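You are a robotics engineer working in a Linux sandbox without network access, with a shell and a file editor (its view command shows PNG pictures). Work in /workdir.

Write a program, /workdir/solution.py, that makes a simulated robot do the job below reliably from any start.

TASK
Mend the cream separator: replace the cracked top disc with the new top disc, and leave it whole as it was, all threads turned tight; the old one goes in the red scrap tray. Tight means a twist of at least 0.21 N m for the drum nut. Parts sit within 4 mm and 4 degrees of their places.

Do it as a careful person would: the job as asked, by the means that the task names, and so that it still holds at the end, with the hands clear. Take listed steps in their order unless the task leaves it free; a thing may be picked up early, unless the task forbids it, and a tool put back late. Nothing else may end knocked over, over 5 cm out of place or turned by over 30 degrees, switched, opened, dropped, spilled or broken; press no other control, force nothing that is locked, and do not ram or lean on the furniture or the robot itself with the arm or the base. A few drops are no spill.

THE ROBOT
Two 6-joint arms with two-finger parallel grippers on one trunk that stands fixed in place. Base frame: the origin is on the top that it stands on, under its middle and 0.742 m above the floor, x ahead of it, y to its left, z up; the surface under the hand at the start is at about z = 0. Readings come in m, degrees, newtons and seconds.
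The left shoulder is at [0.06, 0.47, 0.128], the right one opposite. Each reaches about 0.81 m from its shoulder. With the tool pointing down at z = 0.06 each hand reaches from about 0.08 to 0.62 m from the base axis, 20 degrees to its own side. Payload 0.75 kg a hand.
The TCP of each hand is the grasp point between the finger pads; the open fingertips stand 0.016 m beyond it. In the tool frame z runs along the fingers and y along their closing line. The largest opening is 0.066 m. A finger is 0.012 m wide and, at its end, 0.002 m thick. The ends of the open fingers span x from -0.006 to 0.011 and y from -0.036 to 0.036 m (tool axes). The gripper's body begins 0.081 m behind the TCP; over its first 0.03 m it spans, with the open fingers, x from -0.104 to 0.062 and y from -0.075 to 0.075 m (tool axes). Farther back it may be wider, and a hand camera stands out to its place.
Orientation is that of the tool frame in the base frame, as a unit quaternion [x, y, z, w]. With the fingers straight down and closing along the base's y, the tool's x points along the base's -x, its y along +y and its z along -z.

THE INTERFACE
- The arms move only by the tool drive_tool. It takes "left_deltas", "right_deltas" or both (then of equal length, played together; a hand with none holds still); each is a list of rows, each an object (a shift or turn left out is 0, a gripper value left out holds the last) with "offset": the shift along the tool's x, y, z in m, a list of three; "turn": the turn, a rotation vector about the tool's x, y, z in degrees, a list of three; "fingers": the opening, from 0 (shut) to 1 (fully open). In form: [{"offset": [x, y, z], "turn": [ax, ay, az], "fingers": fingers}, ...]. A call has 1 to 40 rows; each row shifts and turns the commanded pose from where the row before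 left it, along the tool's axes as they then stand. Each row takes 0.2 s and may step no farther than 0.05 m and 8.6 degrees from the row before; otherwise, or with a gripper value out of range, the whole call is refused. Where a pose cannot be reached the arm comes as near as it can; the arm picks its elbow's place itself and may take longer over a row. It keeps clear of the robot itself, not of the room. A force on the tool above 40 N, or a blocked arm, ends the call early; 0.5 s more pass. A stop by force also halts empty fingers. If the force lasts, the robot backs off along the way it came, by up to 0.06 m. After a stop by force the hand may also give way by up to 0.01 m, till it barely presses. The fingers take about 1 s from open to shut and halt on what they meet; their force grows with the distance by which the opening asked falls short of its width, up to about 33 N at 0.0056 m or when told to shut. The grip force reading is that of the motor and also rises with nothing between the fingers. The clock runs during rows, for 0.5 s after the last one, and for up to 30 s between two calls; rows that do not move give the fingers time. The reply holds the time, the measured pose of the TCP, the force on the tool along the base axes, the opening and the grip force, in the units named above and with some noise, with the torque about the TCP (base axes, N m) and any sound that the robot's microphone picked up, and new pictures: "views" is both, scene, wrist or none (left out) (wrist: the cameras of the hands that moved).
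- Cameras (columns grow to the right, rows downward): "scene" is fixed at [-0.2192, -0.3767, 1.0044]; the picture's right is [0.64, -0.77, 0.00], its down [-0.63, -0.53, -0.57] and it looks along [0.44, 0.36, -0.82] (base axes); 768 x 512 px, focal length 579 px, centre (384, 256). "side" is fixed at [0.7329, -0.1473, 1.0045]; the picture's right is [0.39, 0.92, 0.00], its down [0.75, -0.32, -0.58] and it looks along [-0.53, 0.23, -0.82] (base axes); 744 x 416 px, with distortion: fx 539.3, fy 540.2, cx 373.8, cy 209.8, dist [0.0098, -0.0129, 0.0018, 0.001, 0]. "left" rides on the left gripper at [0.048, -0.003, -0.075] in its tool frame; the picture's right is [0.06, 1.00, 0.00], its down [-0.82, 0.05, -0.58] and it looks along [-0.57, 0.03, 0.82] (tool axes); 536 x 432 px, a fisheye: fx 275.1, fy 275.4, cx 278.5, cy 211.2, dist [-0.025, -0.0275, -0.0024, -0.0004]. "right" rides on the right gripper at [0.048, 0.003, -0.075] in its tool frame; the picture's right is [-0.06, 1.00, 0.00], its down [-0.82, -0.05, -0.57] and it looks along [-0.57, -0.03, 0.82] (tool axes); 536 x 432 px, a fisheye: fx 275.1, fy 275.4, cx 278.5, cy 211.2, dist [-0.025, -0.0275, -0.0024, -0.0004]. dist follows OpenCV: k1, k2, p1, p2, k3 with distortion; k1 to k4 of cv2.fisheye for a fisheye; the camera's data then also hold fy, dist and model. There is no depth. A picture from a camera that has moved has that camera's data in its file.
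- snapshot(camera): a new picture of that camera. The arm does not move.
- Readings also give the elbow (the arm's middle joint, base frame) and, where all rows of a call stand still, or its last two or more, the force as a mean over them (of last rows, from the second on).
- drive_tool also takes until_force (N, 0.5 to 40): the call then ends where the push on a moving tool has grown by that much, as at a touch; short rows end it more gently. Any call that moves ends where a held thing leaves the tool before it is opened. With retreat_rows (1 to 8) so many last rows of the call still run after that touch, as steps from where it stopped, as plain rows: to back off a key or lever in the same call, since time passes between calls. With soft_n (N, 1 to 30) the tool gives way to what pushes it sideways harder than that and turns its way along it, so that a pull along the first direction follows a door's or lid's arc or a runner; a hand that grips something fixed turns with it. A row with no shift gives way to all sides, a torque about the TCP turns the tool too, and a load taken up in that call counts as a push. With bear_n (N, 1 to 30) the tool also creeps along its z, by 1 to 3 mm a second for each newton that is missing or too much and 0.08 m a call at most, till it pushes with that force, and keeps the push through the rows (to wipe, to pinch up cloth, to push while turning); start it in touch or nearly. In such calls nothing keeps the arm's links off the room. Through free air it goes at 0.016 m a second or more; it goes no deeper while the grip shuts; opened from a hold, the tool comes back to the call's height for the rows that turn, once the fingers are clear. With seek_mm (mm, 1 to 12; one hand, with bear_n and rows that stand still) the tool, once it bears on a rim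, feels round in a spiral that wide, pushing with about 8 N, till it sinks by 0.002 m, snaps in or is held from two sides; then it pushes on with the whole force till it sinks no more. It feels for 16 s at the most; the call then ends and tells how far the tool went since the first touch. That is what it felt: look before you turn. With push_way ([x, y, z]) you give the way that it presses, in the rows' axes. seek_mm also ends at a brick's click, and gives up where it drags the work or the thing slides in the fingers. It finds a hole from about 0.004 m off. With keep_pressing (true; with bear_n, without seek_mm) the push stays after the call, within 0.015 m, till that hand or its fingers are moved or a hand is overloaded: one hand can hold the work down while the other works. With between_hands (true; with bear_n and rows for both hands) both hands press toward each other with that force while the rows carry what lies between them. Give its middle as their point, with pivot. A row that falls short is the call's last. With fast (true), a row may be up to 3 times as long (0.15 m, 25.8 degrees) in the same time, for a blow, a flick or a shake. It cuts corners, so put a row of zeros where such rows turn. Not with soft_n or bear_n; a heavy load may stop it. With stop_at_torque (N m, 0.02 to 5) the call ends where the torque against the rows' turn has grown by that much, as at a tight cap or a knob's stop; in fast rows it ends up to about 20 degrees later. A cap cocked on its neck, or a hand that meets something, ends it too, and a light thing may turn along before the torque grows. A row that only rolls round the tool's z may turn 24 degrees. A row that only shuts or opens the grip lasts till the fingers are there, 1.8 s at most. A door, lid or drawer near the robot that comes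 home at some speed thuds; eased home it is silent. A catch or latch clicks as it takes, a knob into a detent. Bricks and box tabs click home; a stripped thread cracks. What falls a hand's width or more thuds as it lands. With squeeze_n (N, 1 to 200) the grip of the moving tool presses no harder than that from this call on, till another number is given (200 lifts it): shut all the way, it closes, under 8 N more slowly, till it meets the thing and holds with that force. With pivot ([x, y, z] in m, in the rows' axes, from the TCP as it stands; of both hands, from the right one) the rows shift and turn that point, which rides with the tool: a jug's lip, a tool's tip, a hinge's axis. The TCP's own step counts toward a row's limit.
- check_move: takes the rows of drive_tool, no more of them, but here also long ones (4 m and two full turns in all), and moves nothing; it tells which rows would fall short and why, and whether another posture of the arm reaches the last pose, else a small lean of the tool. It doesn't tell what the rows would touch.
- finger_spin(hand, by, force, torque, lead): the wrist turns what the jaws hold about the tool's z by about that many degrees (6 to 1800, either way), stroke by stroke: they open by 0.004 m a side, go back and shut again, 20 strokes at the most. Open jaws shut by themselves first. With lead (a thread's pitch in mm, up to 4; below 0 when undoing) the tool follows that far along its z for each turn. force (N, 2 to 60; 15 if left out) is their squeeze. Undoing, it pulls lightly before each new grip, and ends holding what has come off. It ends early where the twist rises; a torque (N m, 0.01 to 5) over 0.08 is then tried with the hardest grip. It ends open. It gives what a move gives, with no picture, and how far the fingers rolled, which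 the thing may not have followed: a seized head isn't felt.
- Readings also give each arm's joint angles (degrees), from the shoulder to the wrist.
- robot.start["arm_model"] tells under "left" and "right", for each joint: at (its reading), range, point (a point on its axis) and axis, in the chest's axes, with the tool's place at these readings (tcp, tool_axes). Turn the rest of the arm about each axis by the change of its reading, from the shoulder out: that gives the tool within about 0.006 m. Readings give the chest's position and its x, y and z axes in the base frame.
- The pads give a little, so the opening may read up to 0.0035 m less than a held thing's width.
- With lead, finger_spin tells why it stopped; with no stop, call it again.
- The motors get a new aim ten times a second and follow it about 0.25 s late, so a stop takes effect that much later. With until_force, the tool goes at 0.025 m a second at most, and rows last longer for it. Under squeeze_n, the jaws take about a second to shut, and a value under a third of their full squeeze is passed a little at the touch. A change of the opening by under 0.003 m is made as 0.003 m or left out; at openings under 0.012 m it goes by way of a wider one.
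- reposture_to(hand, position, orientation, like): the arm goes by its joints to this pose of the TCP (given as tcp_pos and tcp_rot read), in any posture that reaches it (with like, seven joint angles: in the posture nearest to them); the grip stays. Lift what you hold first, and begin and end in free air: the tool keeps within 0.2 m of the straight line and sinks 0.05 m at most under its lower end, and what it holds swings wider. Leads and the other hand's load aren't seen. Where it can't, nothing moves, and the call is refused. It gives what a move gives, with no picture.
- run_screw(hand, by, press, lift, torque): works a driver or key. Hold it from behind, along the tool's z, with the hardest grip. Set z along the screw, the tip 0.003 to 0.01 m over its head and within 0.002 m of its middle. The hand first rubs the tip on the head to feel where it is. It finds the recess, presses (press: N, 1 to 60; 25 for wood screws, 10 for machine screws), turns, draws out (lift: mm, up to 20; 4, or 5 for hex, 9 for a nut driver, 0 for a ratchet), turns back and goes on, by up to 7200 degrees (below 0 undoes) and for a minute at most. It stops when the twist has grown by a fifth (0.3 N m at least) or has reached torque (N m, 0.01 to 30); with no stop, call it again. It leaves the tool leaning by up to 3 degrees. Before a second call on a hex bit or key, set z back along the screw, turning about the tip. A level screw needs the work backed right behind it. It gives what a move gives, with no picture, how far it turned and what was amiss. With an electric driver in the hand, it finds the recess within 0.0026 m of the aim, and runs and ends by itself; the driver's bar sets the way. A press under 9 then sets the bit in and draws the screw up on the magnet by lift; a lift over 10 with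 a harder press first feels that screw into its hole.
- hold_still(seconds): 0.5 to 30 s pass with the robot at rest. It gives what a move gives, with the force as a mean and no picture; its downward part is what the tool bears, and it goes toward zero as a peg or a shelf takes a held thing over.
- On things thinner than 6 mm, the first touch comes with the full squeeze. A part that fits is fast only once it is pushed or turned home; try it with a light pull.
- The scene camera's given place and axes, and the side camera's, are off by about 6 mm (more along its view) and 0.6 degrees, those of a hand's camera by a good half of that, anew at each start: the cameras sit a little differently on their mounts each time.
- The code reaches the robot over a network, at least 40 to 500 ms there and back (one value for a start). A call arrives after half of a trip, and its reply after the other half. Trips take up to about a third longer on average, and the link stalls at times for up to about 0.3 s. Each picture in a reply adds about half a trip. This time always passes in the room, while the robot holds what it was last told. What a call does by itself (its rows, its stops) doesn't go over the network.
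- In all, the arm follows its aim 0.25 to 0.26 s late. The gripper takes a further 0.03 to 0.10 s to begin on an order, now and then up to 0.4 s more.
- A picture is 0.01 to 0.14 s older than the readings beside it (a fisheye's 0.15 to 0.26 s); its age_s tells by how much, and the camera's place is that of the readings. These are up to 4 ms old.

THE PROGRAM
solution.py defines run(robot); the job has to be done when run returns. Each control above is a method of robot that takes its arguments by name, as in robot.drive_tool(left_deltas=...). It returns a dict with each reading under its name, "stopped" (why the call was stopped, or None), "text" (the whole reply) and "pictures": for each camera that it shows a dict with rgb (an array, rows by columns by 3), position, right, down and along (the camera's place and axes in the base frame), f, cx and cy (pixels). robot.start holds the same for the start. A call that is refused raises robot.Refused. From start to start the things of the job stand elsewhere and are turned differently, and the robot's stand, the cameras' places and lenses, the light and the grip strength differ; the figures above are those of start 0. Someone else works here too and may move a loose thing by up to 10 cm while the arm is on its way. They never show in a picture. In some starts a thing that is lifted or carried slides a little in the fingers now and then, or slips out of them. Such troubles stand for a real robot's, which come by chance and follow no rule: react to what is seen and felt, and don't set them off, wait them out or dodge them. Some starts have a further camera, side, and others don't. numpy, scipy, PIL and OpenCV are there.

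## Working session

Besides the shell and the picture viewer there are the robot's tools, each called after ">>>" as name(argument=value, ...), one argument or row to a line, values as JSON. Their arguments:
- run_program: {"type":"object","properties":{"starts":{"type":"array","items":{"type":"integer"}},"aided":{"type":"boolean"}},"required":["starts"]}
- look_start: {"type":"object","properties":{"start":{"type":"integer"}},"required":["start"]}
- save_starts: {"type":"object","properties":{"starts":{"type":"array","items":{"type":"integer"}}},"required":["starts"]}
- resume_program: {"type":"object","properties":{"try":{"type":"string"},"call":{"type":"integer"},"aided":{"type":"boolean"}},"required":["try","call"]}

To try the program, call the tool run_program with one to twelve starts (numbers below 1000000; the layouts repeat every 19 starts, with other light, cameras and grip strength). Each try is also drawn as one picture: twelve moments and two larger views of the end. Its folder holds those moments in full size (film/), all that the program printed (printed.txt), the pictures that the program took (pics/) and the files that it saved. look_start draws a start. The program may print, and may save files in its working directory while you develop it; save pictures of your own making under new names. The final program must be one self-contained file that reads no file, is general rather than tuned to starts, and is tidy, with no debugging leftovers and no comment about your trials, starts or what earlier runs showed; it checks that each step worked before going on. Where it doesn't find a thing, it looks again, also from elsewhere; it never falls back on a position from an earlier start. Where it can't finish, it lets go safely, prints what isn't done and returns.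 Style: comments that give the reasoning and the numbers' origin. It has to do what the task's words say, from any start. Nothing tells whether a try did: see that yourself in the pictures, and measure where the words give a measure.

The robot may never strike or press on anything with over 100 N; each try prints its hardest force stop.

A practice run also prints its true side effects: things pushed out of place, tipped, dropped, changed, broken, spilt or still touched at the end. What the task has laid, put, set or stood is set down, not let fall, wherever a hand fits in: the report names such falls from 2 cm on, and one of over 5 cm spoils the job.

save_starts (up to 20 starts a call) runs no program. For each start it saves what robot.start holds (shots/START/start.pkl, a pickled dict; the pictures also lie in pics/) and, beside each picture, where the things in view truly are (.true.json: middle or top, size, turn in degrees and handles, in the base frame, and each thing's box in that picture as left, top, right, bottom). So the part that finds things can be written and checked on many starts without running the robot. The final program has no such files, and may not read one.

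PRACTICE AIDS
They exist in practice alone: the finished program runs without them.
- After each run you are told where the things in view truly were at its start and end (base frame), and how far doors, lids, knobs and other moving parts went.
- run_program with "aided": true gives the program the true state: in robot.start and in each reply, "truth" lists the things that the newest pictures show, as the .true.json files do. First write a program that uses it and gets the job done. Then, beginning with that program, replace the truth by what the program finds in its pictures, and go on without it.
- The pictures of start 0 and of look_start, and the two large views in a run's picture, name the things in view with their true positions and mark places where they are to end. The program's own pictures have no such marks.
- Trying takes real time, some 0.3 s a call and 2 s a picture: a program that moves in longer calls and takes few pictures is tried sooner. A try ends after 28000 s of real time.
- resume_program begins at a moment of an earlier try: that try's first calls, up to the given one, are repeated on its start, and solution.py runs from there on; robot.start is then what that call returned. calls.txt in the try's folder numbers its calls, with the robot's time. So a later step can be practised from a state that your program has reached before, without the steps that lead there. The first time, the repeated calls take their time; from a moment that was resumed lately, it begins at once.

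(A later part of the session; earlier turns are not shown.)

```bash
cd /workdir; cat src/e_scene.py src/f_plan.py
```

```text
# ------------------------------------------------------------------ finding things

BOARD_TOP = 12 * MM
BOARD_HALF = np.array([0.16, 0.38])
# Each part's seat on the base: its height and heading, and the play that it has there (mm, degrees).
SEATS = {"old disc": (90, 0, 0.5), "hood": (90, 0, 0.5), "nut": (132, 0, 0.3),
         "blue spout": (70, 110, 1), "yellow spout": (103, -110, 1.5), "bowl": (143, 0, 2)}
TILE = 0.08
TILES = np.array([(x, y, BOARD_TOP) for x in np.arange(0.1, 0.55, TILE) for y in np.arange(-0.44, 0.45, TILE)])


class Scene:
    """The arms, the cameras and the parts, and the ways of looking at them."""

    def __init__(self, robot):
        self.robot, self.belief = robot, Belief()
        self.arms = {side: Arm(robot, self.belief, side) for side in ("left", "right")}
        self.fixed = {name: Frame(self.belief, camera_pose(picture), spread(6, 9, 0.6, 0.6))
                      for name, picture in robot.start["pictures"].items() if name not in self.arms}
        self.parts = {name: Part(self.belief, name, shapes) for name, shapes in SHAPES.items()}
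        self.base, self.board, self.tray = (self.parts[name] for name in ("base", "board", "tray"))
        self.seats = {}
        for name, (height, heading, play) in SEATS.items():
            self.seats[name] = Frame(self.belief, pose(height * MM * UP, heading * DEG * UP),
                                     spread(0, 0, 0, 8 if heading else 0), self.base)
            self.parts[name].reset(np.eye(4), spread(play, 0.2, 0.1, 0), self.seats[name])

    def family(self, frame):
        return [part for part in self.belief.parts if part.rides_on(frame)]

    def loose(self):
        """The things that stand on the table by themselves, as far as they have been found."""
        return [part for part in self.belief.parts if part.parent is None and part is not self.board and part.found()]

    # -- pictures

    def fixed_views(self):
        views = [View(self.robot.snapshot(camera=name)["pictures"][name], camera) for name, camera in self.fixed.items()]
        for view in views:
            for ball in np.vstack([arm.bulk() for arm in self.arms.values()]):
                radius = view.focal[0] * ball[3] / np.linalg.norm(ball[:3] - view.camera.pose()[:3, 3])
                cv2.circle(view.open, np.int32(view.pixels(ball[:3])), int(radius), 0, -1)
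        return views

    def hand_view(self, arm, masked=True):
        picture = self.robot.snapshot(camera=arm.side)["pictures"][arm.side]
        arm.register(camera_pose(picture) @ inverse(arm.mount))
        view = View(picture, arm.camera)
        height, width = view.open.shape
        rows, columns = np.mgrid[:height, :width]
        view.open[np.hypot(columns - view.centre[0], rows - view.centre[1]) > 1.01 * view.focal[0]] = 0    # the lens's rim
        for sign, border in ((1, width), (-1, 0)) if masked else ():
            corners = (FINGER_SHADOW + [0, arm.opening / 2, 0]) * [1, sign, 1]
            line = view.pixels(carry(arm.pose(), np.concatenate(np.linspace(corners[:-1], corners[1:], 4, axis=1))))
            cv2.fillPoly(view.open, [np.int32(np.vstack([line, (border, line[-1, 1]), (border, height), (line[0, 0], height)]))], 0)
        return view

    def calibrate(self, arm):
        """Finds the hand's camera from how it sees the fingers."""
        fingers = Part(self.belief, "fingers", [Wire((np.array(edge) + [0, arm.opening / 2 / MM, 0]) * [1, sign, 1], 1, False)
                                                for edge in FINGER_EDGES for sign in (1, -1)])
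        fingers.reset(np.eye(4), spread(0.15, 0.15, 0, 0), arm)
        self.see(self.hand_view(arm, masked=False), [fingers])
        self.belief.parts.remove(fingers)

    def see(self, view, parts, least=0.5):
        """Corrects the belief by this view, if at least that share of the parts' edges shows."""
        fit = Fit(view, parts).search()
        seen = fit.shown.sum() > 10 and fit.match() > least
        fit.accept() if seen else fit.reject()
        return seen

    def follow(self, view, part, doubts):
        """Sees a part with all that rides on it, allowing for ever more movement until it fits.
        A fit that needs more freedom has to be clearly better than the one before."""
        saved, best = self.belief.save(), (-np.inf, 0, None)
        for doubt in doubts:
            self.belief.restore(saved)
            part.loosen(doubt)
            fit = Fit(view, self.family(part)).search()
            fit.accept()
            if fit.shown.sum() > 10 and fit.score > best[0] + 2:
                best = fit.score, fit.match(), self.belief.save()
            if best[1] > 0.65:
                break
        self.belief.restore(best[2] if best[1] > 0.45 else saved)
        return best[1] > 0.45

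    # -- searching

    def scan(self, view, part, tiles, headings, reach):
        """Slides the part's outline over the table. Returns the best poses that lie apart."""
        steps = np.arange(-reach, reach + MM, 5 * MM)
        shifts = np.array([(x, y, 0) for x in steps for y in steps])
        found, part.parent = [], None
        for tile in tiles:
            for heading in headings:
                part.local = pose(tile, heading * DEG * UP)
                outline = Outline(view, self.family(part))
                some = slice(None, None, len(outline.points) // 400 + 1)
                pixels = view.pixels(outline.points[some] + shifts[:, None])
                weights = outline.weights[some] / (outline.weights[some].sum() + 20)
                scores = view.read(view.edge_map(3), pixels, outline.bins[some]) @ weights
                found.append((scores.max(), pose(tile + shifts[scores.argmax()], heading * DEG * UP)))
        best = []
        for _, T in sorted(found, key=lambda item: -item[0]):
            if all(np.linalg.norm(T[:3, 3] - other[:3, 3]) > 0.02 for other in best):
                best.append(T)
        return best

    def overhang(self, T):
        """How far a place lies beyond the board's edge; negative on the board."""
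        return np.max(np.abs(carry(inverse(self.board.pose()), T[:3, 3])[:2]) - BOARD_HALF)

    def plausible(self, view, part, T):
        """No part stands inside another or in the leaflet, and the tray is red: its hue is below
        20 degrees, that of the wood above."""
        if part is self.base:
            return True
        if carry(inverse(self.board.pose()), T[:3, 3])[0] > BOARD_HALF[0] or any(
                np.linalg.norm(T[:2, 3] - other.pose()[:2, 3]) < 0.8 * (COVER[part.name][0, 3] + COVER[other.name][0, 3])
                for other in self.loose() if other is not part):
            return False
        inside = view.pixels(carry(T, [(x, y, 0.02) for x in (-0.04, 0, 0.04) for y in (-0.035, 0, 0.035)]))
        hue, saturation, _ = view.read(cv2.cvtColor(view.rgb, cv2.COLOR_RGB2HSV).transpose(2, 0, 1), inside, slice(None))
        return part is not self.tray or np.mean(((hue <= 10) | (hue > 170)) & (saturation > 90)) > 0.6

    def find(self, part, views, within=np.inf):
        """Searches each view for the part, up to that far from where it was, and takes the
        place that all the views together bear out best."""
        saved, best = self.belief.save(), (0, None)
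        tiles = TILES[np.linalg.norm(TILES[:, :2] - part.pose()[:2, 3], axis=1) < within + 0.7 * TILE]
        headed = part is self.base or part is self.tray or "spout" in part.name
        for view in views:
            places = self.scan(view, part, tiles, range(0, 180, 15) if part is self.tray else [0], TILE / 2)
            for T in [T for T in places if self.plausible(view, part, T)][:5]:
                if headed:
                    T = self.scan(view, part, [T[:3, 3]], range(0, 360, 6), 5 * MM)[0]
                # A thing with its middle on the board stands flat. Else it lies on the table or aslant over the edge.
                flat = part is self.base or self.overhang(T) < -10 * MM
                part.reset(T if flat else raised(T, -BOARD_TOP / 2),
                           spread(15, 0.3, 0.1, 6 * headed) if flat else spread(15, 5, 9, 6 * headed))
                score = self.witness(part, [view] + [other for other in views if other is not view])
                if score > best[0]:
                    best = score, self.belief.save()
                self.belief.restore(saved)
            self.belief.restore(saved)
        self.belief.restore(best[1] or saved)
        return best[1] is not None

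    def witness(self, part, views):
        """Fits a part that was just found in the first view to all views, and adds up how well that goes.
        True places show 72 % of their edges or more, the best of false ones about 64 %."""
        score = 0
        for view in views:
            fit = Fit(view, self.family(part)).search()
            if fit.shown.sum() > 12 and fit.match() > (0.66 if view is views[0] else 0.5):
                fit.accept()
                score += fit.score
            else:
                fit.reject()
                if view is views[0]:
                    break
        return score

    def missing(self, part, views):
        """Whether some view ought to show the part where it is believed to be, and none does."""
        matches = []
        for view in views:
            fit = Fit(view, self.family(part)).search()
            fit.reject()
            matches += [fit.match()] * bool(fit.shown.sum() > 15)
        return bool(matches) and max(matches) < 0.5

    def survey(self):
        """Checks with the fixed cameras that the loose things stand where they did."""
        views = self.fixed_views()
        for part in self.loose():
            if self.missing(part, views) and self.find(part, views, within=0.12):
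                print(f"The {part.name} has been moved.")


# ------------------------------------------------------------------ planning

HEADROOM = 20 * MM      # kept over the separator on the way; the hand strays by about half of that
# The robot's own trunk and the feet of its arms, as cylinders like those of the parts.
FIXTURES = np.array([(0, 0, 1, 0.05), (0.06, 0.47, 0.15, 0.11), (0.06, -0.47, 0.15, 0.11)])


def turns(step):
    return np.array([pose(turn=angle * DEG * UP) for angle in range(0, 360, step)])


def lifted(T, height):
    """Poses moved straight up or down to these heights."""
    T = np.array(T)
    T[..., 2, 3] = height
    return T


def crowding(gap, wanted):
    """A cost that sets in where a gap is less than wanted, and is infinite where things would touch."""
    return np.where(gap > 0, 4 * np.square(np.maximum(1 - gap / wanted, 0)), np.inf)


class Planner:
    """Chooses the arm, the grip and the spot, by trying them all against reach and clearance."""

    def __init__(self, scene):
        self.scene = scene

    def obstacles(self, *left_out):
        """Cylinders for all that stands on the table, but for these frames and what rides on them."""
        parts = [part for loose in self.scene.loose() for part in self.scene.family(loose)
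                 if not any(part.rides_on(frame) for frame in left_out)]
        return np.vstack([FIXTURES] + [np.c_[carry(part.pose(), COVER[part.name][:, :3]), COVER[part.name][:, 3]]
                                       for part in parts])

    def ceiling(self, *left_out):
        """The height at which fingertips or a part's foot pass over everything."""
        return self.obstacles(*left_out)[len(FIXTURES):, 2].max() + HEADROOM

    def gap(self, T, balls, cylinders, any_height=False):
        """For each pose, the room between balls that ride on it and the cylinders or the leaflet,
        which stands along the board's far edge and leans back by a quarter of its height."""
        centres = np.einsum("...ij,bj->...bi", T[..., :3, :3], balls[:, :3]) + T[..., None, :3, 3]
        x, _, z = np.moveaxis(carry(inverse(self.scene.board.pose()), centres), -1, 0)
        room = BOARD_HALF[0] + 5 * MM + 0.25 * z - x
        for x, y, top, radius in cylinders:
            aside = np.hypot(centres[..., 0] - x, centres[..., 1] - y) - radius
            above = 0 if any_height else np.maximum(centres[..., 2] - top, 0)
            room = np.minimum(room, np.where(above > 0, np.hypot(np.maximum(aside, 0), above), aside))
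        return np.min(room - balls[:, 3], -1)

    def grips(self, part):
        """Tool poses in the part's frame, with their costs. A hand may lean about its closing
        line to reach farther, but the nut has to lie on the axis that the wrist rolls about."""
        how, grips, costs = HANDLING[part.name], [], []
        pad = pose(-PAD * [part.name != "nut", 1, 1])
        for bearing in range(30, 331, 15) if "spout" in part.name else range(0, 360, 15):      # clear of a spout's pipe
            wall = pose(turn=bearing * DEG * UP) @ pose((how.radius * MM, 0, how.height * MM), (0, how.slope * DEG, 0))
            for heading in (90, -90) if how.radius else (90,):
                for lean in (0,) if part.name == "nut" else range(-28, 29, 7):
                    grips.append(wall @ pose(turn=heading * DEG * UP) @ pose(turn=(0, (180 + lean) * DEG, 0)) @ pad)
                    costs.append((lean / 14) ** 2)
        return np.array(grips), np.array(costs)

    def effort(self, arm, part, places, grips, cylinders):
        """The cost of holding the part by each grip at each place, down there and up at the ceiling."""
        tools = places[:, None] @ grips
        rise = np.maximum(self.ceiling(part) - places[:, None, 2, 3], 0)
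        cost = arm.strain(tools) + arm.strain(lifted(tools, tools[..., 2, 3] + rise))
        able = np.isfinite(cost)
        cost[able] += crowding(self.gap(tools[able], arm.balls(HANDLING[part.name].opening * MM), cylinders), 20 * MM)
        return cost

    def spots(self, part):
        """Free places on the board for the part, in the board's frame, with their costs. The
        big parts come off first and go to the far ends, which leaves room for the others."""
        radius = COVER[part.name][0, 3]
        board, edge = self.scene.board.pose(), BOARD_HALF - max(0.7 * radius + 26 * MM, 50 * MM)
        spots = np.array([pose((x, y, BOARD_TOP)) for x in np.linspace(-edge[0], edge[0], 11)
                          for y in np.linspace(-edge[1], edge[1], 33)])
        spots = (spots[:, None] @ turns(30 if "spout" in part.name else 60)).reshape(-1, 4, 4)
        costs = crowding(self.gap(board @ spots, COVER[part.name], self.obstacles(part), any_height=True) - 12 * MM, 30 * MM)
        costs -= np.abs(spots[:, 1, 3]) * 5 * (radius > 0.05)
        return spots[np.isfinite(costs)], costs[np.isfinite(costs)]

    def goals(self, part, onto):
        """The poses, in that frame, in which the part may be set down on the board, the tray or a seat."""
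        if onto is self.scene.board:
            return self.spots(part)
        goals = turns(360 if "spout" in part.name else 15)
        return lifted(goals, 4 * MM * (onto is self.scene.tray)), np.zeros(len(goals))         # the tray's floor is 4 mm thick

    def around(self, part, frame):
        """What a hand has to keep clear of at that frame. On the separator and in the tray the grips fit as they are."""
        return self.obstacles(part, *[home for home in (self.scene.base, self.scene.tray) if frame.rides_on(home)])

    def plan(self, part, onto, holder=None):
        """The best arm, grip and goal for bringing the part onto that frame, or None."""
        goals, goal_costs = self.goals(part, onto)
        places, start, best = onto.pose() @ goals, part.pose(), (np.inf, None)
        swing = np.arccos(np.clip(places[:, :3, 0] @ start[:3, 0], -1, 1))
        goal_costs = goal_costs + 0.3 * swing ** 2
        for arm in [holder] if holder else self.scene.arms.values():
            if holder:
                grips, costs = inverse(part.local)[None], np.zeros(1)
            else:
                grips, costs = self.grips(part)
                costs += self.effort(arm, part, start[None], grips, self.around(part, part))[0]
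            some = np.argsort(costs)[:min(np.isfinite(costs).sum(), 60000 // (len(goals) + 1))]
            if len(some) and len(goals):
                total = self.effort(arm, part, places, grips[some], self.around(part, onto)) + costs[some] + goal_costs[:, None]
                goal, grip = np.unravel_index(np.argmin(total), total.shape)
                if total[goal, grip] < best[0]:
                    best = total[goal, grip], (arm, grips[some[grip]], goals[goal])
        self.cost = best[0]
        return best[1]
```

```bash
cd /workdir; cat src/g_job.py; cat dev/wrap.py; cat build.sh
```

```text
# ------------------------------------------------------------------ the job

PITCH = 1.75 * MM               # of the nut's right-hand thread
THREAD = 10.5 * MM              # how far the nut rises before it is free
STROKE = 300 * DEG              # of the wrist, within its stops
TIGHT = 0.3                     # N m: the 0.21 asked for, and the rest for the wrist's own friction


class Mishap(Exception):
    """A step didn't work out, but may do so at another attempt."""


class Job:
    def __init__(self, robot):
        self.scene = Scene(robot)
        self.planner = Planner(self.scene)
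        self.parts, self.base = self.scene.parts, self.scene.base

    # -- getting about

    def travel(self, arm, target):
        """Goes up to where everything is cleared, and over to above a tool pose."""
        ceiling = self.planner.ceiling(arm)

        def above(T):
            lowest = carry(T, TIP)[2] if arm.held is None else (T @ arm.held.local)[2, 3]
            return raised(T, max(ceiling - lowest, 0))

        start = above(arm.pose())
        if start[2, 3] > arm.pose()[2, 3] + 5 * MM:
            arm.settle(start, within=8 * MM, height=4 * MM)
        if not arm.move(above(target)):
            raise Mishap(f"the {arm.side} hand was stopped on its way")

    def go_home(self, arm):
        """Takes the hand up in front of its shoulder, out of the other's way and out of the pictures."""
        home = arm.poses(arm.shoulder * [1, 0.92, 1] + [0.22, 0, 0.17], -UP, 0)
        if np.linalg.norm(arm.pose()[:3, 3] - home[:3, 3]) > 0.04:
            self.travel(arm, home)

    def look(self, arm, aim=None):
        """Sees what the hand holds, and the thing that it aims at."""
        view = self.scene.hand_view(arm)
        if arm.held:
            grip = carry(inverse(arm.held.local), PAD)
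            if not self.scene.follow(view, arm.held, [spread(0.3, 0.3, 0.7, 0.4, grip), spread(3, 3, 6, 4, grip)]):
                raise Mishap(f"the {arm.held.name} doesn't show in the hand")
        if aim is None:
            return
        while aim.parent is not None:
            aim = aim.parent
        if aim is self.scene.board:
            for part in self.scene.loose():
                self.scene.follow(view, part, [spread(0.3, 0, 0, 0)])
        elif not self.scene.follow(view, aim, [spread(0.3, 0, 0, 0), spread(6, 0.3, 0, 3 * (aim is not self.base))]):
            raise Mishap(f"the {aim.name} doesn't show where it was")

    def align(self, arm, aim, target, within, height):
        """Looks and corrects until the fingertips, or the foot of the held part, are that near their
        place. The target is a function, since every look changes where things are believed to be."""
        for _ in range(6):
            point = TIP if arm.held is None else arm.held.local[:3, 3]
            arm.settle(target(), within - 0.2 * MM, height - 0.2 * MM, point)
            self.look(arm, aim)
            if arm.near(target(), within, height, point):
                return
        if not arm.near(target(), 2 * within, 2 * height, point):
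            raise Mishap(f"the {arm.side} hand doesn't get to its place")

    # -- picking up and setting down

    def reach(self, arm, part, grip):
        """Brings the open fingers round the part."""
        how = HANDLING[part.name]
        for other in self.scene.arms.values():
            if other is not arm:
                self.go_home(other)
        arm.fingers(how.opening * MM)
        self.travel(arm, part.pose() @ grip)
        self.look(arm, part)
        over = COVER[part.name][:, 2].max() - carry(grip, TIP)[2] + 12 * MM
        if carry(arm.pose(), TIP)[2] > part.pose()[2, 3] + 0.1:
            arm.move(raised(part.pose() @ grip, over + 0.04))
            self.look(arm, part)
        self.align(arm, part, lambda: part.pose() @ raised(grip, over), 3 * MM, 5 * MM)
        if arm.lower(raised(part.pose() @ grip, 1 * MM)) > 3 * MM:
            raise Mishap(f"the fingers are held up above the {part.name}")
        self.align(arm, part, lambda: part.pose() @ grip, 1.5 * MM, 2.5 * MM)

    def shut(self, arm, part):
        arm.fingers(0)
        if abs(arm.opening / MM - HANDLING[part.name].width) > 3:
            raise Mishap(f"the grip on the {part.name} reads {arm.opening / MM:.1f} mm")

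    def take_up(self, arm, part):
        """From now on the part rides in the hand."""
        part.hand_to(arm)
        part.loosen(spread(1, 1, 3, 2, carry(inverse(part.local), PAD)))
        arm.held = part

    def lift(self, arm, part, home):
        """Draws the part straight up: off the separator along its axis, with a look while there is little play."""
        start = part.pose()
        if home.rides_on(self.base):
            seat = inverse(self.base.pose()) @ start
            for rise in (10 * MM, HANDLING[part.name].entry * MM + 5 * MM):
                arm.move(self.base.pose() @ raised(seat, rise) @ inverse(part.local), step=8 * MM)
                self.base.loosen(spread(0.5, 0, 0, 0))
                self.look(arm, self.base)
            start = self.base.pose() @ seat
        else:
            arm.move(raised(arm.pose(), 30 * MM), step=8 * MM)
            self.look(arm)
        self.travel(arm, levelled(start, part.pose()[2, 3]) @ inverse(part.local))

    def pick(self, arm, part, grip):
        self.reach(arm, part, grip)
        self.shut(arm, part)
        home = part.parent or self.scene.board
        self.take_up(arm, part)
        self.lift(arm, part, home)

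    def bring(self, arm, part, onto, goal):
        """Carries the part to just above where it has little play, and lines it up there."""
        def tool(height):
            return onto.pose() @ raised(goal, height) @ inverse(part.local)

        self.travel(arm, tool(0))
        self.look(arm, onto)
        if onto.rides_on(self.base):
            entry = HANDLING[part.name].entry * MM
            clear = self.planner.ceiling(arm) - HEADROOM + 8 * MM - onto.pose()[2, 3]
            if clear > entry + 10 * MM:
                self.align(arm, onto, lambda: tool(clear), 2 * MM, 3 * MM)
                arm.lower(tool(entry))
            self.align(arm, onto, lambda: tool(entry), 1 * MM, 3 * MM)
        else:
            arm.move(tool(30 * MM))
            self.align(arm, onto, lambda: tool(15 * MM), 4 * MM, 5 * MM)
        return tool

    def put(self, arm, part, onto, goal):
        for _ in range(3):
            tool = self.bring(arm, part, onto, goal)
            left = arm.lower(tool(0))
            self.base.loosen(spread(0.5, 0, 0, 0))
            if left < (2.5 if onto.rides_on(self.base) else 5) * MM:
                return self.let_go(arm, part, onto, goal)
            print(f"The {part.name} is held up {left / MM:.0f} mm above its place.")
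        raise Mishap(f"the {part.name} doesn't go down")

    def let_go(self, arm, part, onto, goal):
        """Opens the fingers, draws them off and checks that the part stands as it should."""
        arm.fingers(HANDLING[part.name].opening * MM)
        arm.held = None
        part.hand_to(onto)
        part.reset(levelled(part.local, goal[2, 3]), spread(1.5, 0.3, 0.2, 1), onto)
        if onto is self.scene.board:
            part.hand_to(None)
        self.travel(arm, arm.pose())
        self.look(arm, part)

    def transfer(self, name, onto):
        part = self.parts[name]
        self.scene.survey()
        plan = self.planner.plan(part, onto)
        if plan is None:
            raise Mishap(f"no hand can move the {name}")
        arm, grip, goal = plan
        self.pick(arm, part, grip)
        self.put(arm, part, onto, goal)

    # -- the nut

    def rolled(self, arm, place, roll):
        """The tool pose that holds the nut at that place with the wrist rolled to that angle."""
        return arm.poses(carry(place, (HANDLING["nut"].height * MM + PAD[2]) * UP), -place[:3, 2], roll)

    def regrip(self, arm, nut, roll):
        arm.fingers(HANDLING["nut"].opening * MM)
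        arm.spin(roll - arm.roll(arm.reading))
        self.align(arm, nut, lambda: self.rolled(arm, nut.pose(), roll), 1.5 * MM, 3 * MM)
        self.shut(arm, nut)

    def undo_nut(self):
        nut = self.parts["nut"]
        self.scene.survey()
        arm, _, goal = self.planner.plan(nut, self.scene.board)
        self.reach(arm, nut, inverse(nut.pose()) @ self.rolled(arm, nut.pose(), STROKE / 2))
        self.shut(arm, nut)
        for stroke in range(14):
            if stroke:
                self.regrip(arm, nut, STROKE / 2)
            arm.spin(-STROKE, PITCH, step=(8 if stroke == 0 else 20) * DEG)
            nut.local = raised(nut.local, PITCH * STROKE / (2 * np.pi))
            nut.loosen(spread(0, 1, 0, 0))
            self.base.loosen(spread(0.7, 0, 0, 0))
            self.look(arm, nut)
            print("nut", nut.local[:3, 3] / MM)
            if nut.local[2, 3] > THREAD - 2 * MM and self.comes_off(arm, nut):
                break
        self.travel(arm, arm.pose())
        self.put(arm, nut, self.scene.board, self.planner.plan(nut, self.scene.board, arm)[2])

    def comes_off(self, arm, nut):
        """Pulls lightly and looks whether the nut has followed the hand."""
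        low, seat = arm.pose(), nut.parent
        self.take_up(arm, nut)
        nut.loosen(spread(0, 2, 0, 0))
        for _ in range(2):
            arm.move(raised(low, 9 * MM), step=3 * MM, until_force=10)
        self.look(arm, seat)
        print("pull", (arm.pose()[:3, 3] - low[:3, 3]) / MM, (inverse(seat.pose()) @ nut.pose())[:3, 3] / MM)
        if (inverse(seat.pose()) @ nut.pose())[2, 3] > THREAD + 3 * MM:
            return True
        arm.move(low, step=3 * MM)
        arm.held = None
        nut.reset(pose((inverse(seat.pose()) @ nut.pose())[2, 3] * UP), spread(0.3, 1, 0.1, 0), seat)
        return False

    def screw_nut(self):
        nut, seat = self.parts["nut"], self.scene.seats["nut"]
        self.scene.survey()
        arm, grip, goal = self.planner.plan(nut, seat)
        self.pick(arm, nut, grip)
        goal = levelled(inverse(seat.pose()) @ self.rolled(arm, seat.pose(), -STROKE / 2) @ nut.local, 0)
        tool = self.bring(arm, nut, seat, goal)
        print("left", arm.lower(tool(THREAD - 1 * MM)))
        self.look(arm, seat)
        print("set", (inverse(seat.pose()) @ nut.pose())[:3, 3] / MM)
        arm.spin(STROKE, PITCH, step=12 * DEG, stop_at_torque=TIGHT)
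        self.look(arm, seat)
        print("turned", (inverse(seat.pose()) @ nut.pose())[:3, 3] / MM)
        if self.comes_off(arm, nut):
            raise Mishap("the nut hasn't caught the thread")
        for stroke in range(14):
            self.regrip(arm, nut, -STROKE / 2)
            ran = arm.spin(STROKE, PITCH, step=(12 if nut.local[2, 3] > 2.5 * MM else 4) * DEG, stop_at_torque=TIGHT)
            nut.local = raised(nut.local, -PITCH * (arm.roll(arm.reading) + STROKE / 2) / (2 * np.pi))
            nut.loosen(spread(0, 1, 0, 0))
            self.base.loosen(spread(0.7, 0, 0, 0))
            self.look(arm, nut)
            print("nut", nut.local[:3, 3] / MM, ran, arm.torque)
            if not ran and nut.local[2, 3] < 1.5 * MM:
                break
        arm.fingers(HANDLING["nut"].opening * MM)
        self.travel(arm, arm.pose())

    # -- all of it

    def prepare(self):
        scene = self.scene
        for arm in scene.arms.values():
            scene.calibrate(arm)
            arm.fingers(0.02)
            scene.calibrate(arm)
            arm.move(arm.poses(arm.shoulder * [1, 0.92, 1] + [0.22, 0, 0.17], -UP, 0))
        views = scene.fixed_views()
        if not scene.find(self.base, views):
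            raise Mishap("the separator isn't found")
        scene.board.reset(pose(-BOARD_TOP * UP), spread(10, 0, 0, 3), self.base)
        scene.board.hand_to(None)
        for view in views:
            scene.see(view, [scene.board], least=0.3)
        for name in ("tray", "new disc"):
            if not scene.find(self.parts[name], views):
                raise Mishap(f"the {name} isn't found")

    def work(self):
        board, seats = self.scene.board, self.scene.seats
        self.prepare()
        for name in ("bowl", "yellow spout", "blue spout"):
            self.transfer(name, board)
        self.undo_nut()
        self.transfer("hood", board)
        self.transfer("old disc", self.scene.tray)
        self.transfer("new disc", seats["old disc"])
        self.transfer("hood", seats["hood"])
        self.screw_nut()
        for name in ("blue spout", "yellow spout", "bowl"):
            self.transfer(name, seats[name])
        for arm in self.scene.arms.values():
            self.go_home(arm)


def run(robot):
    Job(robot).work()


# =================================================================== development wrapper
import os, pickle, sys, time, traceback, builtins
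np.set_printoptions(precision=2, suppress=True, linewidth=200)
_NAMES={'separator board':'board','separator base':'base','cracked top disc':'old disc','new top disc':'new disc','drum hood':'hood','drum nut':'nut','skim milk spout':'blue spout','cream spout':'yellow spout','milk bowl':'bowl','red scrap tray':'tray'}
class _D: n=0; f=None; job=None; last=None; true={}; clock=0; pic=0; depth=0
def _log(*a): _D.f.write(' '.join(str(x) for x in a)+'\n'); _D.f.flush()
def print(*a):
    _log('>>>',*a); builtins.print('[%d]'%_D.n,*a)
class _Robot:
    def __init__(s,r): s.r=r; s.start=r.start; s.Refused=r.Refused
    def _truth(s,rep):
        for t in rep.get('truth',[]):
            if t['name'] in _NAMES and 'centre' in t: _D.true[_NAMES[t['name']]]=(t,_D.n)
    def snapshot(s,camera):
        rep=s.r.snapshot(camera=camera); _D.n+=1; s._truth(rep); pickle.dump(('snapshot',camera,rep),_D.pk); _D.pk.flush(); return rep
    def drive_tool(s,**k):
        rep=s.r.drive_tool(**k); _D.n+=1; side='left' if 'left_deltas' in k else 'right'; rows=k[side+'_deltas']; _D.clock=rep['clock']
        pickle.dump(('drive',k,rep),_D.pk); _D.pk.flush()
        d=np.sum([r.get('offset',[0,0,0]) for r in rows],0)*1000; t=np.sum([r.get('turn',[0,0,0]) for r in rows],0)
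        extra=[l for l in rep['text'].split('\n') if l.strip() and not l.startswith(('clock','left_','right_','chest','right joints','left joints'))]
        _log('    %d %.0fs'%(_D.n,rep['clock']),side[0],len(rows),'d',d.round(1),t.round(1),{a:b for a,b in k.items() if 'deltas' not in a and a!='views'} or '',rows[0].get('fingers',''),'->',(np.array(rep[side+'_tcp_pos'])*1000).round(1),'F',rep[side+'_wrist_force'],'T',rep[side+'_wrist_torque'],'op %.1f'%(rep[side+'_opening']*1000),rep[side+'_grasp_force'],'j',rep[side+'_joint angles'][-1],rep['stopped'] or '',extra or '')
        return rep
def _draw(view,parts,text):
    S=1.5; im=cv2.resize(view.rgb,None,fx=S,fy=S,interpolation=cv2.INTER_CUBIC)
    m=cv2.resize(view.open,im.shape[1::-1],interpolation=cv2.INTER_NEAREST); cs,_=cv2.findContours(m,cv2.RETR_LIST,cv2.CHAIN_APPROX_SIMPLE); cv2.drawContours(im,cs,-1,(0,90,255),1)
    o=Outline(view,parts); px=o.pixels[o.open]
    if len(px):
        off,sure=view.snap(px,o.normals[o.open],1.0); g=sure*np.exp(-.5*off**2)
        for (u,v),k in zip(px,g):
            x,y=int(round((u+.5)*S-1)),int(round((v+.5)*S-1)); im[max(y,0):y+2,max(x,0):x+2]=(0,255,0) if k>0.4 else (255,0,255)
    if view.fisheye: im=im[::-1,::-1].copy()
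    cv2.putText(im,text,(3,18),0,0.6,(0,0,0),4); cv2.putText(im,text,(3,18),0,0.6,(0,255,255),1)
    os.makedirs('ov',exist_ok=True); cv2.imwrite('ov/%04d_%s.jpg'%(_D.n,text.split()[1]),im[:,:,::-1])
def _wrap(cls,name,after=None,say=False):
    f=getattr(cls,name)
    def g(self,*a,**k):
        if say: _log('  '*_D.depth+'== %d %s'%(_D.n,name),*[getattr(x,'name',getattr(x,'side',x if isinstance(x,str) else '')) for x in a])
        r=None; _D.depth+=say
        try: r=f(self,*a,**k); return r
        finally:
            _D.depth-=say
            if after: after(self,r,*a,**k)
    setattr(cls,name,g)
def _tp(t):
    n=_NAMES[t['name']]; c=np.array(t['centre']); yaw=t['yaw']*DEG
    if 'spout' in n: c=c-0.026*np.array([np.cos(yaw),np.sin(yaw),0])
    return c,t['size'][2]
def _state(p):
    T=p.pose(); s='%s %s tilt %.1f yaw %.1f'%(p.name,(T[:3,3]/MM).round(1),np.degrees(np.arccos(min(T[2,2],1))),np.degrees(np.arctan2(T[1,0],T[0,0])))
    if p.name in _D.true and _D.true[p.name][1]>=_D.n-1:
        t=_D.true[p.name][0]; c,h=_tp(t); s+=' [err %s tilt %s yaw %s]'%(((carry(T,[0,0,h/2])-c)/MM).round(0),t['tilt'],t['yaw'])
    return s
def _afit(self,r,*a,**k): _D.last=(_D.last or [])+['%.0f/%.2f/n%.0f/z%.1f'%(self.score,self.match(),self.shown.sum(),np.linalg.norm(self.z))]
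_wrap(Fit,'search',_afit)
def _afollow(self,r,view,part,*a,**k):
    _log('      see','hand' if view.fisheye else 'fixed',r,' '.join(_D.last or []),_state(part)); _D.last=None; _D.view=view
_wrap(Scene,'follow',_afollow)
def _amiss(self,r,part,views):
    _log('      missing',r,' '.join(_D.last or []),_state(part)); _D.last=None
_wrap(Scene,'missing',_amiss)
def _afind(self,r,part,views,*a,**k):
    _log('      FIND',r,' '.join(_D.last or []),_state(part)); _D.last=None
_wrap(Scene,'find',_afind)
def _aviews(self,r,*a,**k): _D.views=r
_wrap(Scene,'fixed_views',_aviews)
def _found(s): return [p for p in s.belief.parts if p.found()]
def _asurvey(self,r,*a,**k):
    for v,n in zip(_D.views,self.fixed): _draw(v,_found(self),'%d %s'%(_D.n,n))
_wrap(Scene,'survey',_asurvey)
def _alook(self,r,arm,aim=None,*a,**k):
    _draw(_D.view,_found(self.scene),'%d %s'%(_D.n,arm.side))
    if isinstance(aim,Part) and aim.parent is not None: _log('        ',_state(aim))
    if arm.held and aim is not None:
        d=inverse(aim.pose())@arm.held.pose(); _log('         held rel aim',(d[:3,3]/MM).round(1),(turn_of(d)/DEG).round(1))
_wrap(Job,'look',_alook)
def _anear(self,r,target,within,height,point):
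    if sys._getframe(2).f_code.co_name=='align':
        _log('         miss',((carry(target,point)-carry(self.pose(),point))/MM).round(1),'%.1f deg'%(np.linalg.norm(turn_of(inverse(self.pose())@target))/DEG),r)
_wrap(Arm,'near',_anear)
_wrap(Arm,'lower',lambda self,r,*a,**k:_log('         lower left %.1f'%((r or 0)/MM)))
for _n in [n for n in vars(Job) if not n.startswith('_') and n not in ('look','rolled') and callable(vars(Job)[n])]: _wrap(Job,_n,say=True)
_run=run
def run(robot):
    _D.f=open('log.txt','w'); _D.pk=open('log.pkl','wb'); pickle.dump(('start',None,robot.start),_D.pk); t=time.time(); c=time.process_time()
    try: _run(_Robot(robot))
    except Exception:
        _log(traceback.format_exc()); builtins.print('[%d]'%_D.n,''.join(traceback.format_exc().splitlines(True)[-3:]))
    builtins.print('calls',_D.n,'clock',_D.clock,'real %.0f cpu %.0f'%(time.time()-t,time.process_time()-c))
#!/bin/sh
cd /workdir; cat src/*.py > final.py
if [ "$1" = final ]; then cp final.py solution.py; else cat final.py dev/wrap.py > solution.py; fi
python -c "import ast;ast.parse(open('solution.py').read())"; wc -l final.py
```

```bash
cd /workdir; ls runs; tail -60 runs/015_start2/log.txt | cut -c1-260; cat dev/ed.py dev/lib.py
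```

```text
002_start0
003_start0
004_start0
005_start0
006_start0
007_start0
008_start0
009_start0
010_start0
011_start1
011_start10
011_start2
011_start3
011_start6
012_start10
012_start2
012_start3
012_start6
013_start1
013_start2
013_start3
014_start1
015_start0
015_start2
015_start3
      == 411 take_up right nut
    412 509s r 4 d [-0.4 -0.3 -9. ] [-0. -0. -0.] {'until_force': 10}  -> [356.9 -58.  170.6] F [-0.8, -2.1, -9.0] T [0.15, -0.34, 0.04] op 26.7 33.3 j 150.1  
    413 510s r 4 d [-0.6  0.4 -8.8] [-0.2  0.3 -0.1] {'until_force': 10}  -> [357.  -57.8 170.8] F [-2.3, -1.5, -15.5] T [0.17, -0.25, 0.05] op 27.0 32.9 j 150.1  
      see hand True 28/0.88/n101/z0.6 nut [354.8 -56.1 153.1] tilt 0.5 yaw 144.6 [err [-0. -1.  0.] tilt 0 yaw -73.0]
         held rel aim [-0.5 -0.  18. ] [154.  -88.8  -2.6]
Traceback (most recent call last):
  File "solution.py", line 1352, in g
    try: r=f(self,*a,**k); return r
           ~^^^^^^^^^^^^^
  File "solution.py", line 802, in follow
    part.loosen(doubt)
    ~~~~~~~~~~~^^^^^^^
  File "solution.py", line 181, in loosen
    self.belief.covariance[self.index, self.index] += covariance
ValueError: operands could not be broadcast together with shapes (15,15) (6,6) (15,15) 

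During handling of the above exception, another exception occurred:

Traceback (most recent call last):
  File "solution.py", line 1398, in run
    try: _run(_Robot(robot))
         ~~~~^^^^^^^^^^^^^^^
  File "solution.py", line 1311, in run
    Job(robot).work()
    ~~~~~~~~~~~~~~~^^
  File "solution.py", line 1352, in g
    try: r=f(self,*a,**k); return r
           ~^^^^^^^^^^^^^
  File "solution.py", line 1303, in work
    self.screw_nut()
    ~~~~~~~~~~~~~~^^
  File "solution.py", line 1352, in g
    try: r=f(self,*a,**k); return r
           ~^^^^^^^^^^^^^
  File "solution.py", line 1258, in screw_nut
    if self.comes_off(arm, nut):
       ~~~~~~~~~~~~~~^^^^^^^^^^
  File "solution.py", line 1352, in g
    try: r=f(self,*a,**k); return r
           ~^^^^^^^^^^^^^
  File "solution.py", line 1236, in comes_off
    self.look(arm, seat)
    ~~~~~~~~~^^^^^^^^^^^
  File "solution.py", line 1352, in g
    try: r=f(self,*a,**k); return r
           ~^^^^^^^^^^^^^
  File "solution.py", line 1079, in look
    elif not self.scene.follow(view, aim, [spread(0.3, 0, 0, 0), spread(6, 0.3, 0, 3 * (aim is not self.base))]):
             ~~~~~~~~~~~~~~~~~^^^^^^^^^^^^^^^^^^^^^^^^^^^^^^^^^^^^^^^^^^^^^^^^^^^^^^^^^^^^^^^^^^^^^^^^^^^^^^^^^^
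  File "solution.py", line 1355, in g
    if after: after(self,r,*a,**k)
              ~~~~~^^^^^^^^^^^^^^^
  File "solution.py", line 1369, in _afollow
    _log('      see','hand' if view.fisheye else 'fixed',r,' '.join(_D.last or []),_state(part)); _D.last=None; _D.view=view
                                                                                   ~~~~~~^^^^^^
  File "solution.py", line 1362, in _state
    T=p.pose(); s='%s %s tilt %.1f yaw %.1f'%(p.name,(T[:3,3]/MM).round(1),np.degrees(np.arccos(min(T[2,2],1))),np.degrees(np.arctan2(T[1,0],T[0,0])))
                                              ^^^^^^
AttributeError: 'Arm' object has no attribute 'name'

def sub(f,pairs):
    f='/workdir/'+f; s=open(f).read()
    for a,b in pairs:
        assert s.count(a)==1,(f,a,s.count(a))
        s=s.replace(a,b)
    open(f,'w').write(s)
def between(f,a,b,new):
    f='/workdir/'+f; s=open(f).read(); i=s.index(a); j=s.index(b,i) if b else len(s)
    open(f,'w').write(s[:i]+new+s[j:])
"""loads the engine from src and adds dev helpers"""
import glob,os,pickle,json,sys,time
for _f in sorted(glob.glob('/workdir/src/*.py')):
    exec(compile(open(_f).read(),_f,'exec'))
np.set_printoptions(precision=3, suppress=True, linewidth=200)
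NAMES={'separator board':'board','separator base':'base','cracked top disc':'old disc','new top disc':'new disc','drum hood':'hood','drum nut':'nut','skim milk spout':'blue spout','cream spout':'yellow spout','milk bowl':'bowl','red scrap tray':'tray'}
def readlog(run):
    out=[]
    with open(run+'/log.pkl','rb') as f:
        while True:
            try: out.append(pickle.load(f))
            except EOFError: break
    return out
def campose(p):
    R=np.array([p['right'],p['down'],p['along']],float).T; u,_,vt=np.linalg.svd(R); return pose(p['position'],u@vt)
def truepose(t):
    n=NAMES[t['name']]; c=np.array(t['centre']); h=t['size'][2]; yaw=t['yaw']*DEG
    if n in('board','base'): yaw+=np.pi/2
    T=pose(c-[0,0,h/2],(0,0,yaw))
    if 'spout' in n: T=T@pose((-0.026,0,0))
    return T
def draw(view,parts,S=1.5,text=''):
    im=cv2.resize(view.rgb,None,fx=S,fy=S,interpolation=cv2.INTER_CUBIC)
    m=cv2.resize(view.open,im.shape[1::-1],interpolation=cv2.INTER_NEAREST); cs,_=cv2.findContours(m,cv2.RETR_LIST,cv2.CHAIN_APPROX_SIMPLE); cv2.drawContours(im,cs,-1,(0,90,255),1)
    if parts:
        o=Outline(view,parts); px=o.pixels[o.open]
        if len(px):
            off,sure=view.snap(px,o.normals[o.open],1.0); g=sure*np.exp(-.5*off**2)
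            for (u,v),k in zip(px,g):
                x,y=int(round((u+.5)*S-1)),int(round((v+.5)*S-1)); im[max(y,0):y+2,max(x,0):x+2]=(0,255,0) if k>0.4 else (255,0,255)
    if view.fisheye: im=im[::-1,::-1].copy()
    for k,l in enumerate(text.split('\n')): cv2.putText(im,l,(3,14+14*k),0,0.45,(0,0,0),3); cv2.putText(im,l,(3,14+14*k),0,0.45,(0,255,255),1)
    return im
def sheet(ims,cols=3,out='/workdir/v/a.png'):
    h=max(i.shape[0] for i in ims); w=max(i.shape[1] for i in ims)
    W=np.zeros((h*((len(ims)+cols-1)//cols),w*min(cols,len(ims)),3),np.uint8)
    for k,i in enumerate(ims): W[k//cols*h:k//cols*h+i.shape[0],k%cols*w:k%cols*w+i.shape[1]]=i
    cv2.imwrite(out,W[:,:,::-1])

class Fake:
    def __init__(s,i):
        s.start=pickle.load(open(f'/workdir/shots/{i}/start.pkl','rb')); s.T={}
        for f in glob.glob(f'/workdir/shots/{i}/pics/*.true.json'):
            for t in json.load(open(f))['things']:
                if t['name'] in NAMES: s.T[NAMES[t['name']]]=t
        c=s.T['bowl']['centre']; s.true={n:truepose(t) for n,t in s.T.items()}
        s.true['base']=pose((c[0],c[1],0.012)); s.true['board']=pose((c[0],c[1],0))
    def snapshot(s,camera): return {'pictures':{camera:s.start['pictures'][camera]}}
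```

```bash
cd /workdir; tail -50 runs/015_start3/log.txt | cut -c1-260; echo; tail -50 runs/015_start0/log.txt | cut -c1-260
```

```text
    223 313s l 13 d [ 139.4  286.9 -116.3] [ -0.8   7.  -35.3]   -> [274.3 435.2 297.2] F [0.7, -1.2, -1.0] T [-0.01, -0.09, 0.03] op 56.0 0.0 j 0.7  
    224 314s r 2 d [0 0 0] [0 0 0]  0.6969696969696969 -> [ 281.7 -431.4  297.8] F [1.4, -0.7, -0.6] T [0.03, 0.0, 0.04] op 45.6 0.1 j 0.5  
        == 224 travel right 
    225 318s r 18 d [-322.7  303.6  178.3] [ -6.1 -19.8 -49.1]   -> [357.7  42.7 186.1] F [-2.7, -5.4, -1.7] T [0.09, -0.02, 0.0] op 45.6 0.1 j 1.7  
      see hand True 55/0.79/n334/z2.6 base [355.8  44.   12. ] tilt 0.1 yaw -1.3 [err [ 1. -1. -0.] tilt 0 yaw -90.0]
         old disc [355.8  44.2 102.2] tilt 0.0 yaw -1.3 [err [ 1. -1. -0.] tilt 0 yaw -90.0]
        == 226 align right old disc   
    227 320s r 3 d [ 4.  10.  24.6] [ 2.4 -1.7 -3.7]   -> [352.8  52.6 154.3] F [1.6, 3.5, 1.1] T [-0.05, 0.05, 0.0] op 45.6 0.1 j 0.9  
    228 321s r 2 d [-1.9 -0.1 -7.2] [ 0.1 -0.7  0.1]   -> [353.2  51.4 154.5] F [1.6, 4.8, -0.1] T [0.02, 0.04, 0.01] op 45.6 0.0 j 0.9  
    229 322s r 2 d [-2.7  0.8 -6.7] [-0.2 -0.8  0.2]   -> [351.4  51.6 157.3] F [0.4, 1.2, -1.6] T [0.08, 0.0, 0.02] op 45.6 0.0 j 1.1  
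      see hand True 60/0.77/n419/z1.6 base [355.9  44.1  12. ] tilt 0.1 yaw -1.3 [err [ 1. -1. -0.] tilt 0 yaw -90.0]
         old disc [356.   44.4 102.3] tilt 0.1 yaw -1.3 [err [ 1. -1. -0.] tilt 0 yaw -90.0]
         miss [1.  0.3 4.2] 0.6 deg True
    231 324s r 5 d [ 5.3  0.7 14.9] [-0.3 -0.6 -0.3] {'until_force': 10}  -> [350.9  53.5 148.3] F [3.1, 5.1, 1.0] T [-0.09, 0.02, -0.01] op 45.6 0.0 j 0.7  
    232 325s r 3 d [ 2.9 -0.8  6. ] [0.  0.7 0.1] {'until_force': 10}  -> [350.4  52.  143.2] F [0.2, -0.2, -0.2] T [0.06, -0.04, 0.02] op 45.6 0.0 j 1.0  
    233 326s r 2 d [-0.4 -0.9  1.9] [ 0.1  0.3 -0.2] {'until_force': 10}  -> [351.6  51.4 145.2] F [-0.7, -0.6, -1.4] T [0.07, -0.08, 0.0] op 45.6 0.0 j 0.8  
    234 327s r 2 d [0.3 0.6 3.6] [ 0.1  0.3 -0.2] {'until_force': 10}  -> [352.6  52.5 150.3] F [-0.7, -2.2, -1.0] T [-0.06, 0.06, 0.01] op 45.6 0.0 j 0.4  
         lower left 8.5
Traceback (most recent call last):
  File "solution.py", line 1398, in run
    try: _run(_Robot(robot))
         ~~~~^^^^^^^^^^^^^^^
  File "solution.py", line 1311, in run
    Job(robot).work()
    ~~~~~~~~~~~~~~~^^
  File "solution.py", line 1352, in g
    try: r=f(self,*a,**k); return r
           ~^^^^^^^^^^^^^
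  File "solution.py", line 1300, in work
    self.transfer("old disc", self.scene.tray)
    ~~~~~~~~~~~~~^^^^^^^^^^^^^^^^^^^^^^^^^^^^^
  File "solution.py", line 1352, in g
    try: r=f(self,*a,**k); return r
           ~^^^^^^^^^^^^^
  File "solution.py", line 1194, in transfer
    self.pick(arm, part, grip)
    ~~~~~~~~~^^^^^^^^^^^^^^^^^
  File "solution.py", line 1352, in g
    try: r=f(self,*a,**k); return r
           ~^^^^^^^^^^^^^
  File "solution.py", line 1141, in pick
    self.reach(arm, part, grip)
    ~~~~~~~~~~^^^^^^^^^^^^^^^^^
  File "solution.py", line 1352, in g
    try: r=f(self,*a,**k); return r
           ~^^^^^^^^^^^^^
  File "solution.py", line 1111, in reach
    raise Mishap(f"the fingers are held up above the {part.name}")
<run_path>.Mishap: the fingers are held up above the old disc


    part.loosen(doubt)
    ~~~~~~~~~~~^^^^^^^
  File "solution.py", line 181, in loosen
    self.belief.covariance[self.index, self.index] += covariance
ValueError: operands could not be broadcast together with shapes (15,15) (6,6) (15,15) 

During handling of the above exception, another exception occurred:

Traceback (most recent call last):
  File "solution.py", line 1398, in run
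    try: _run(_Robot(robot))
         ~~~~^^^^^^^^^^^^^^^
  File "solution.py", line 1311, in run
    Job(robot).work()
    ~~~~~~~~~~~~~~~^^
  File "solution.py", line 1352, in g
    try: r=f(self,*a,**k); return r
           ~^^^^^^^^^^^^^
  File "solution.py", line 1303, in work
    self.screw_nut()
    ~~~~~~~~~~~~~~^^
  File "solution.py", line 1352, in g
    try: r=f(self,*a,**k); return r
           ~^^^^^^^^^^^^^
  File "solution.py", line 1258, in screw_nut
    if self.comes_off(arm, nut):
       ~~~~~~~~~~~~~~^^^^^^^^^^
  File "solution.py", line 1352, in g
    try: r=f(self,*a,**k); return r
           ~^^^^^^^^^^^^^
  File "solution.py", line 1236, in comes_off
    self.look(arm, seat)
    ~~~~~~~~~^^^^^^^^^^^
  File "solution.py", line 1352, in g
    try: r=f(self,*a,**k); return r
           ~^^^^^^^^^^^^^
  File "solution.py", line 1079, in look
    elif not self.scene.follow(view, aim, [spread(0.3, 0, 0, 0), spread(6, 0.3, 0, 3 * (aim is not self.base))]):
             ~~~~~~~~~~~~~~~~~^^^^^^^^^^^^^^^^^^^^^^^^^^^^^^^^^^^^^^^^^^^^^^^^^^^^^^^^^^^^^^^^^^^^^^^^^^^^^^^^^^
  File "solution.py", line 1355, in g
    if after: after(self,r,*a,**k)
              ~~~~~^^^^^^^^^^^^^^^
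  File "solution.py", line 1369, in _afollow
    _log('      see','hand' if view.fisheye else 'fixed',r,' '.join(_D.last or []),_state(part)); _D.last=None; _D.view=view
                                                                                   ~~~~~~^^^^^^
  File "solution.py", line 1362, in _state
    T=p.pose(); s='%s %s tilt %.1f yaw %.1f'%(p.name,(T[:3,3]/MM).round(1),np.degrees(np.arccos(min(T[2,2],1))),np.degrees(np.arctan2(T[1,0],T[0,0])))
                                              ^^^^^^
AttributeError: 'Arm' object has no attribute 'name'
```

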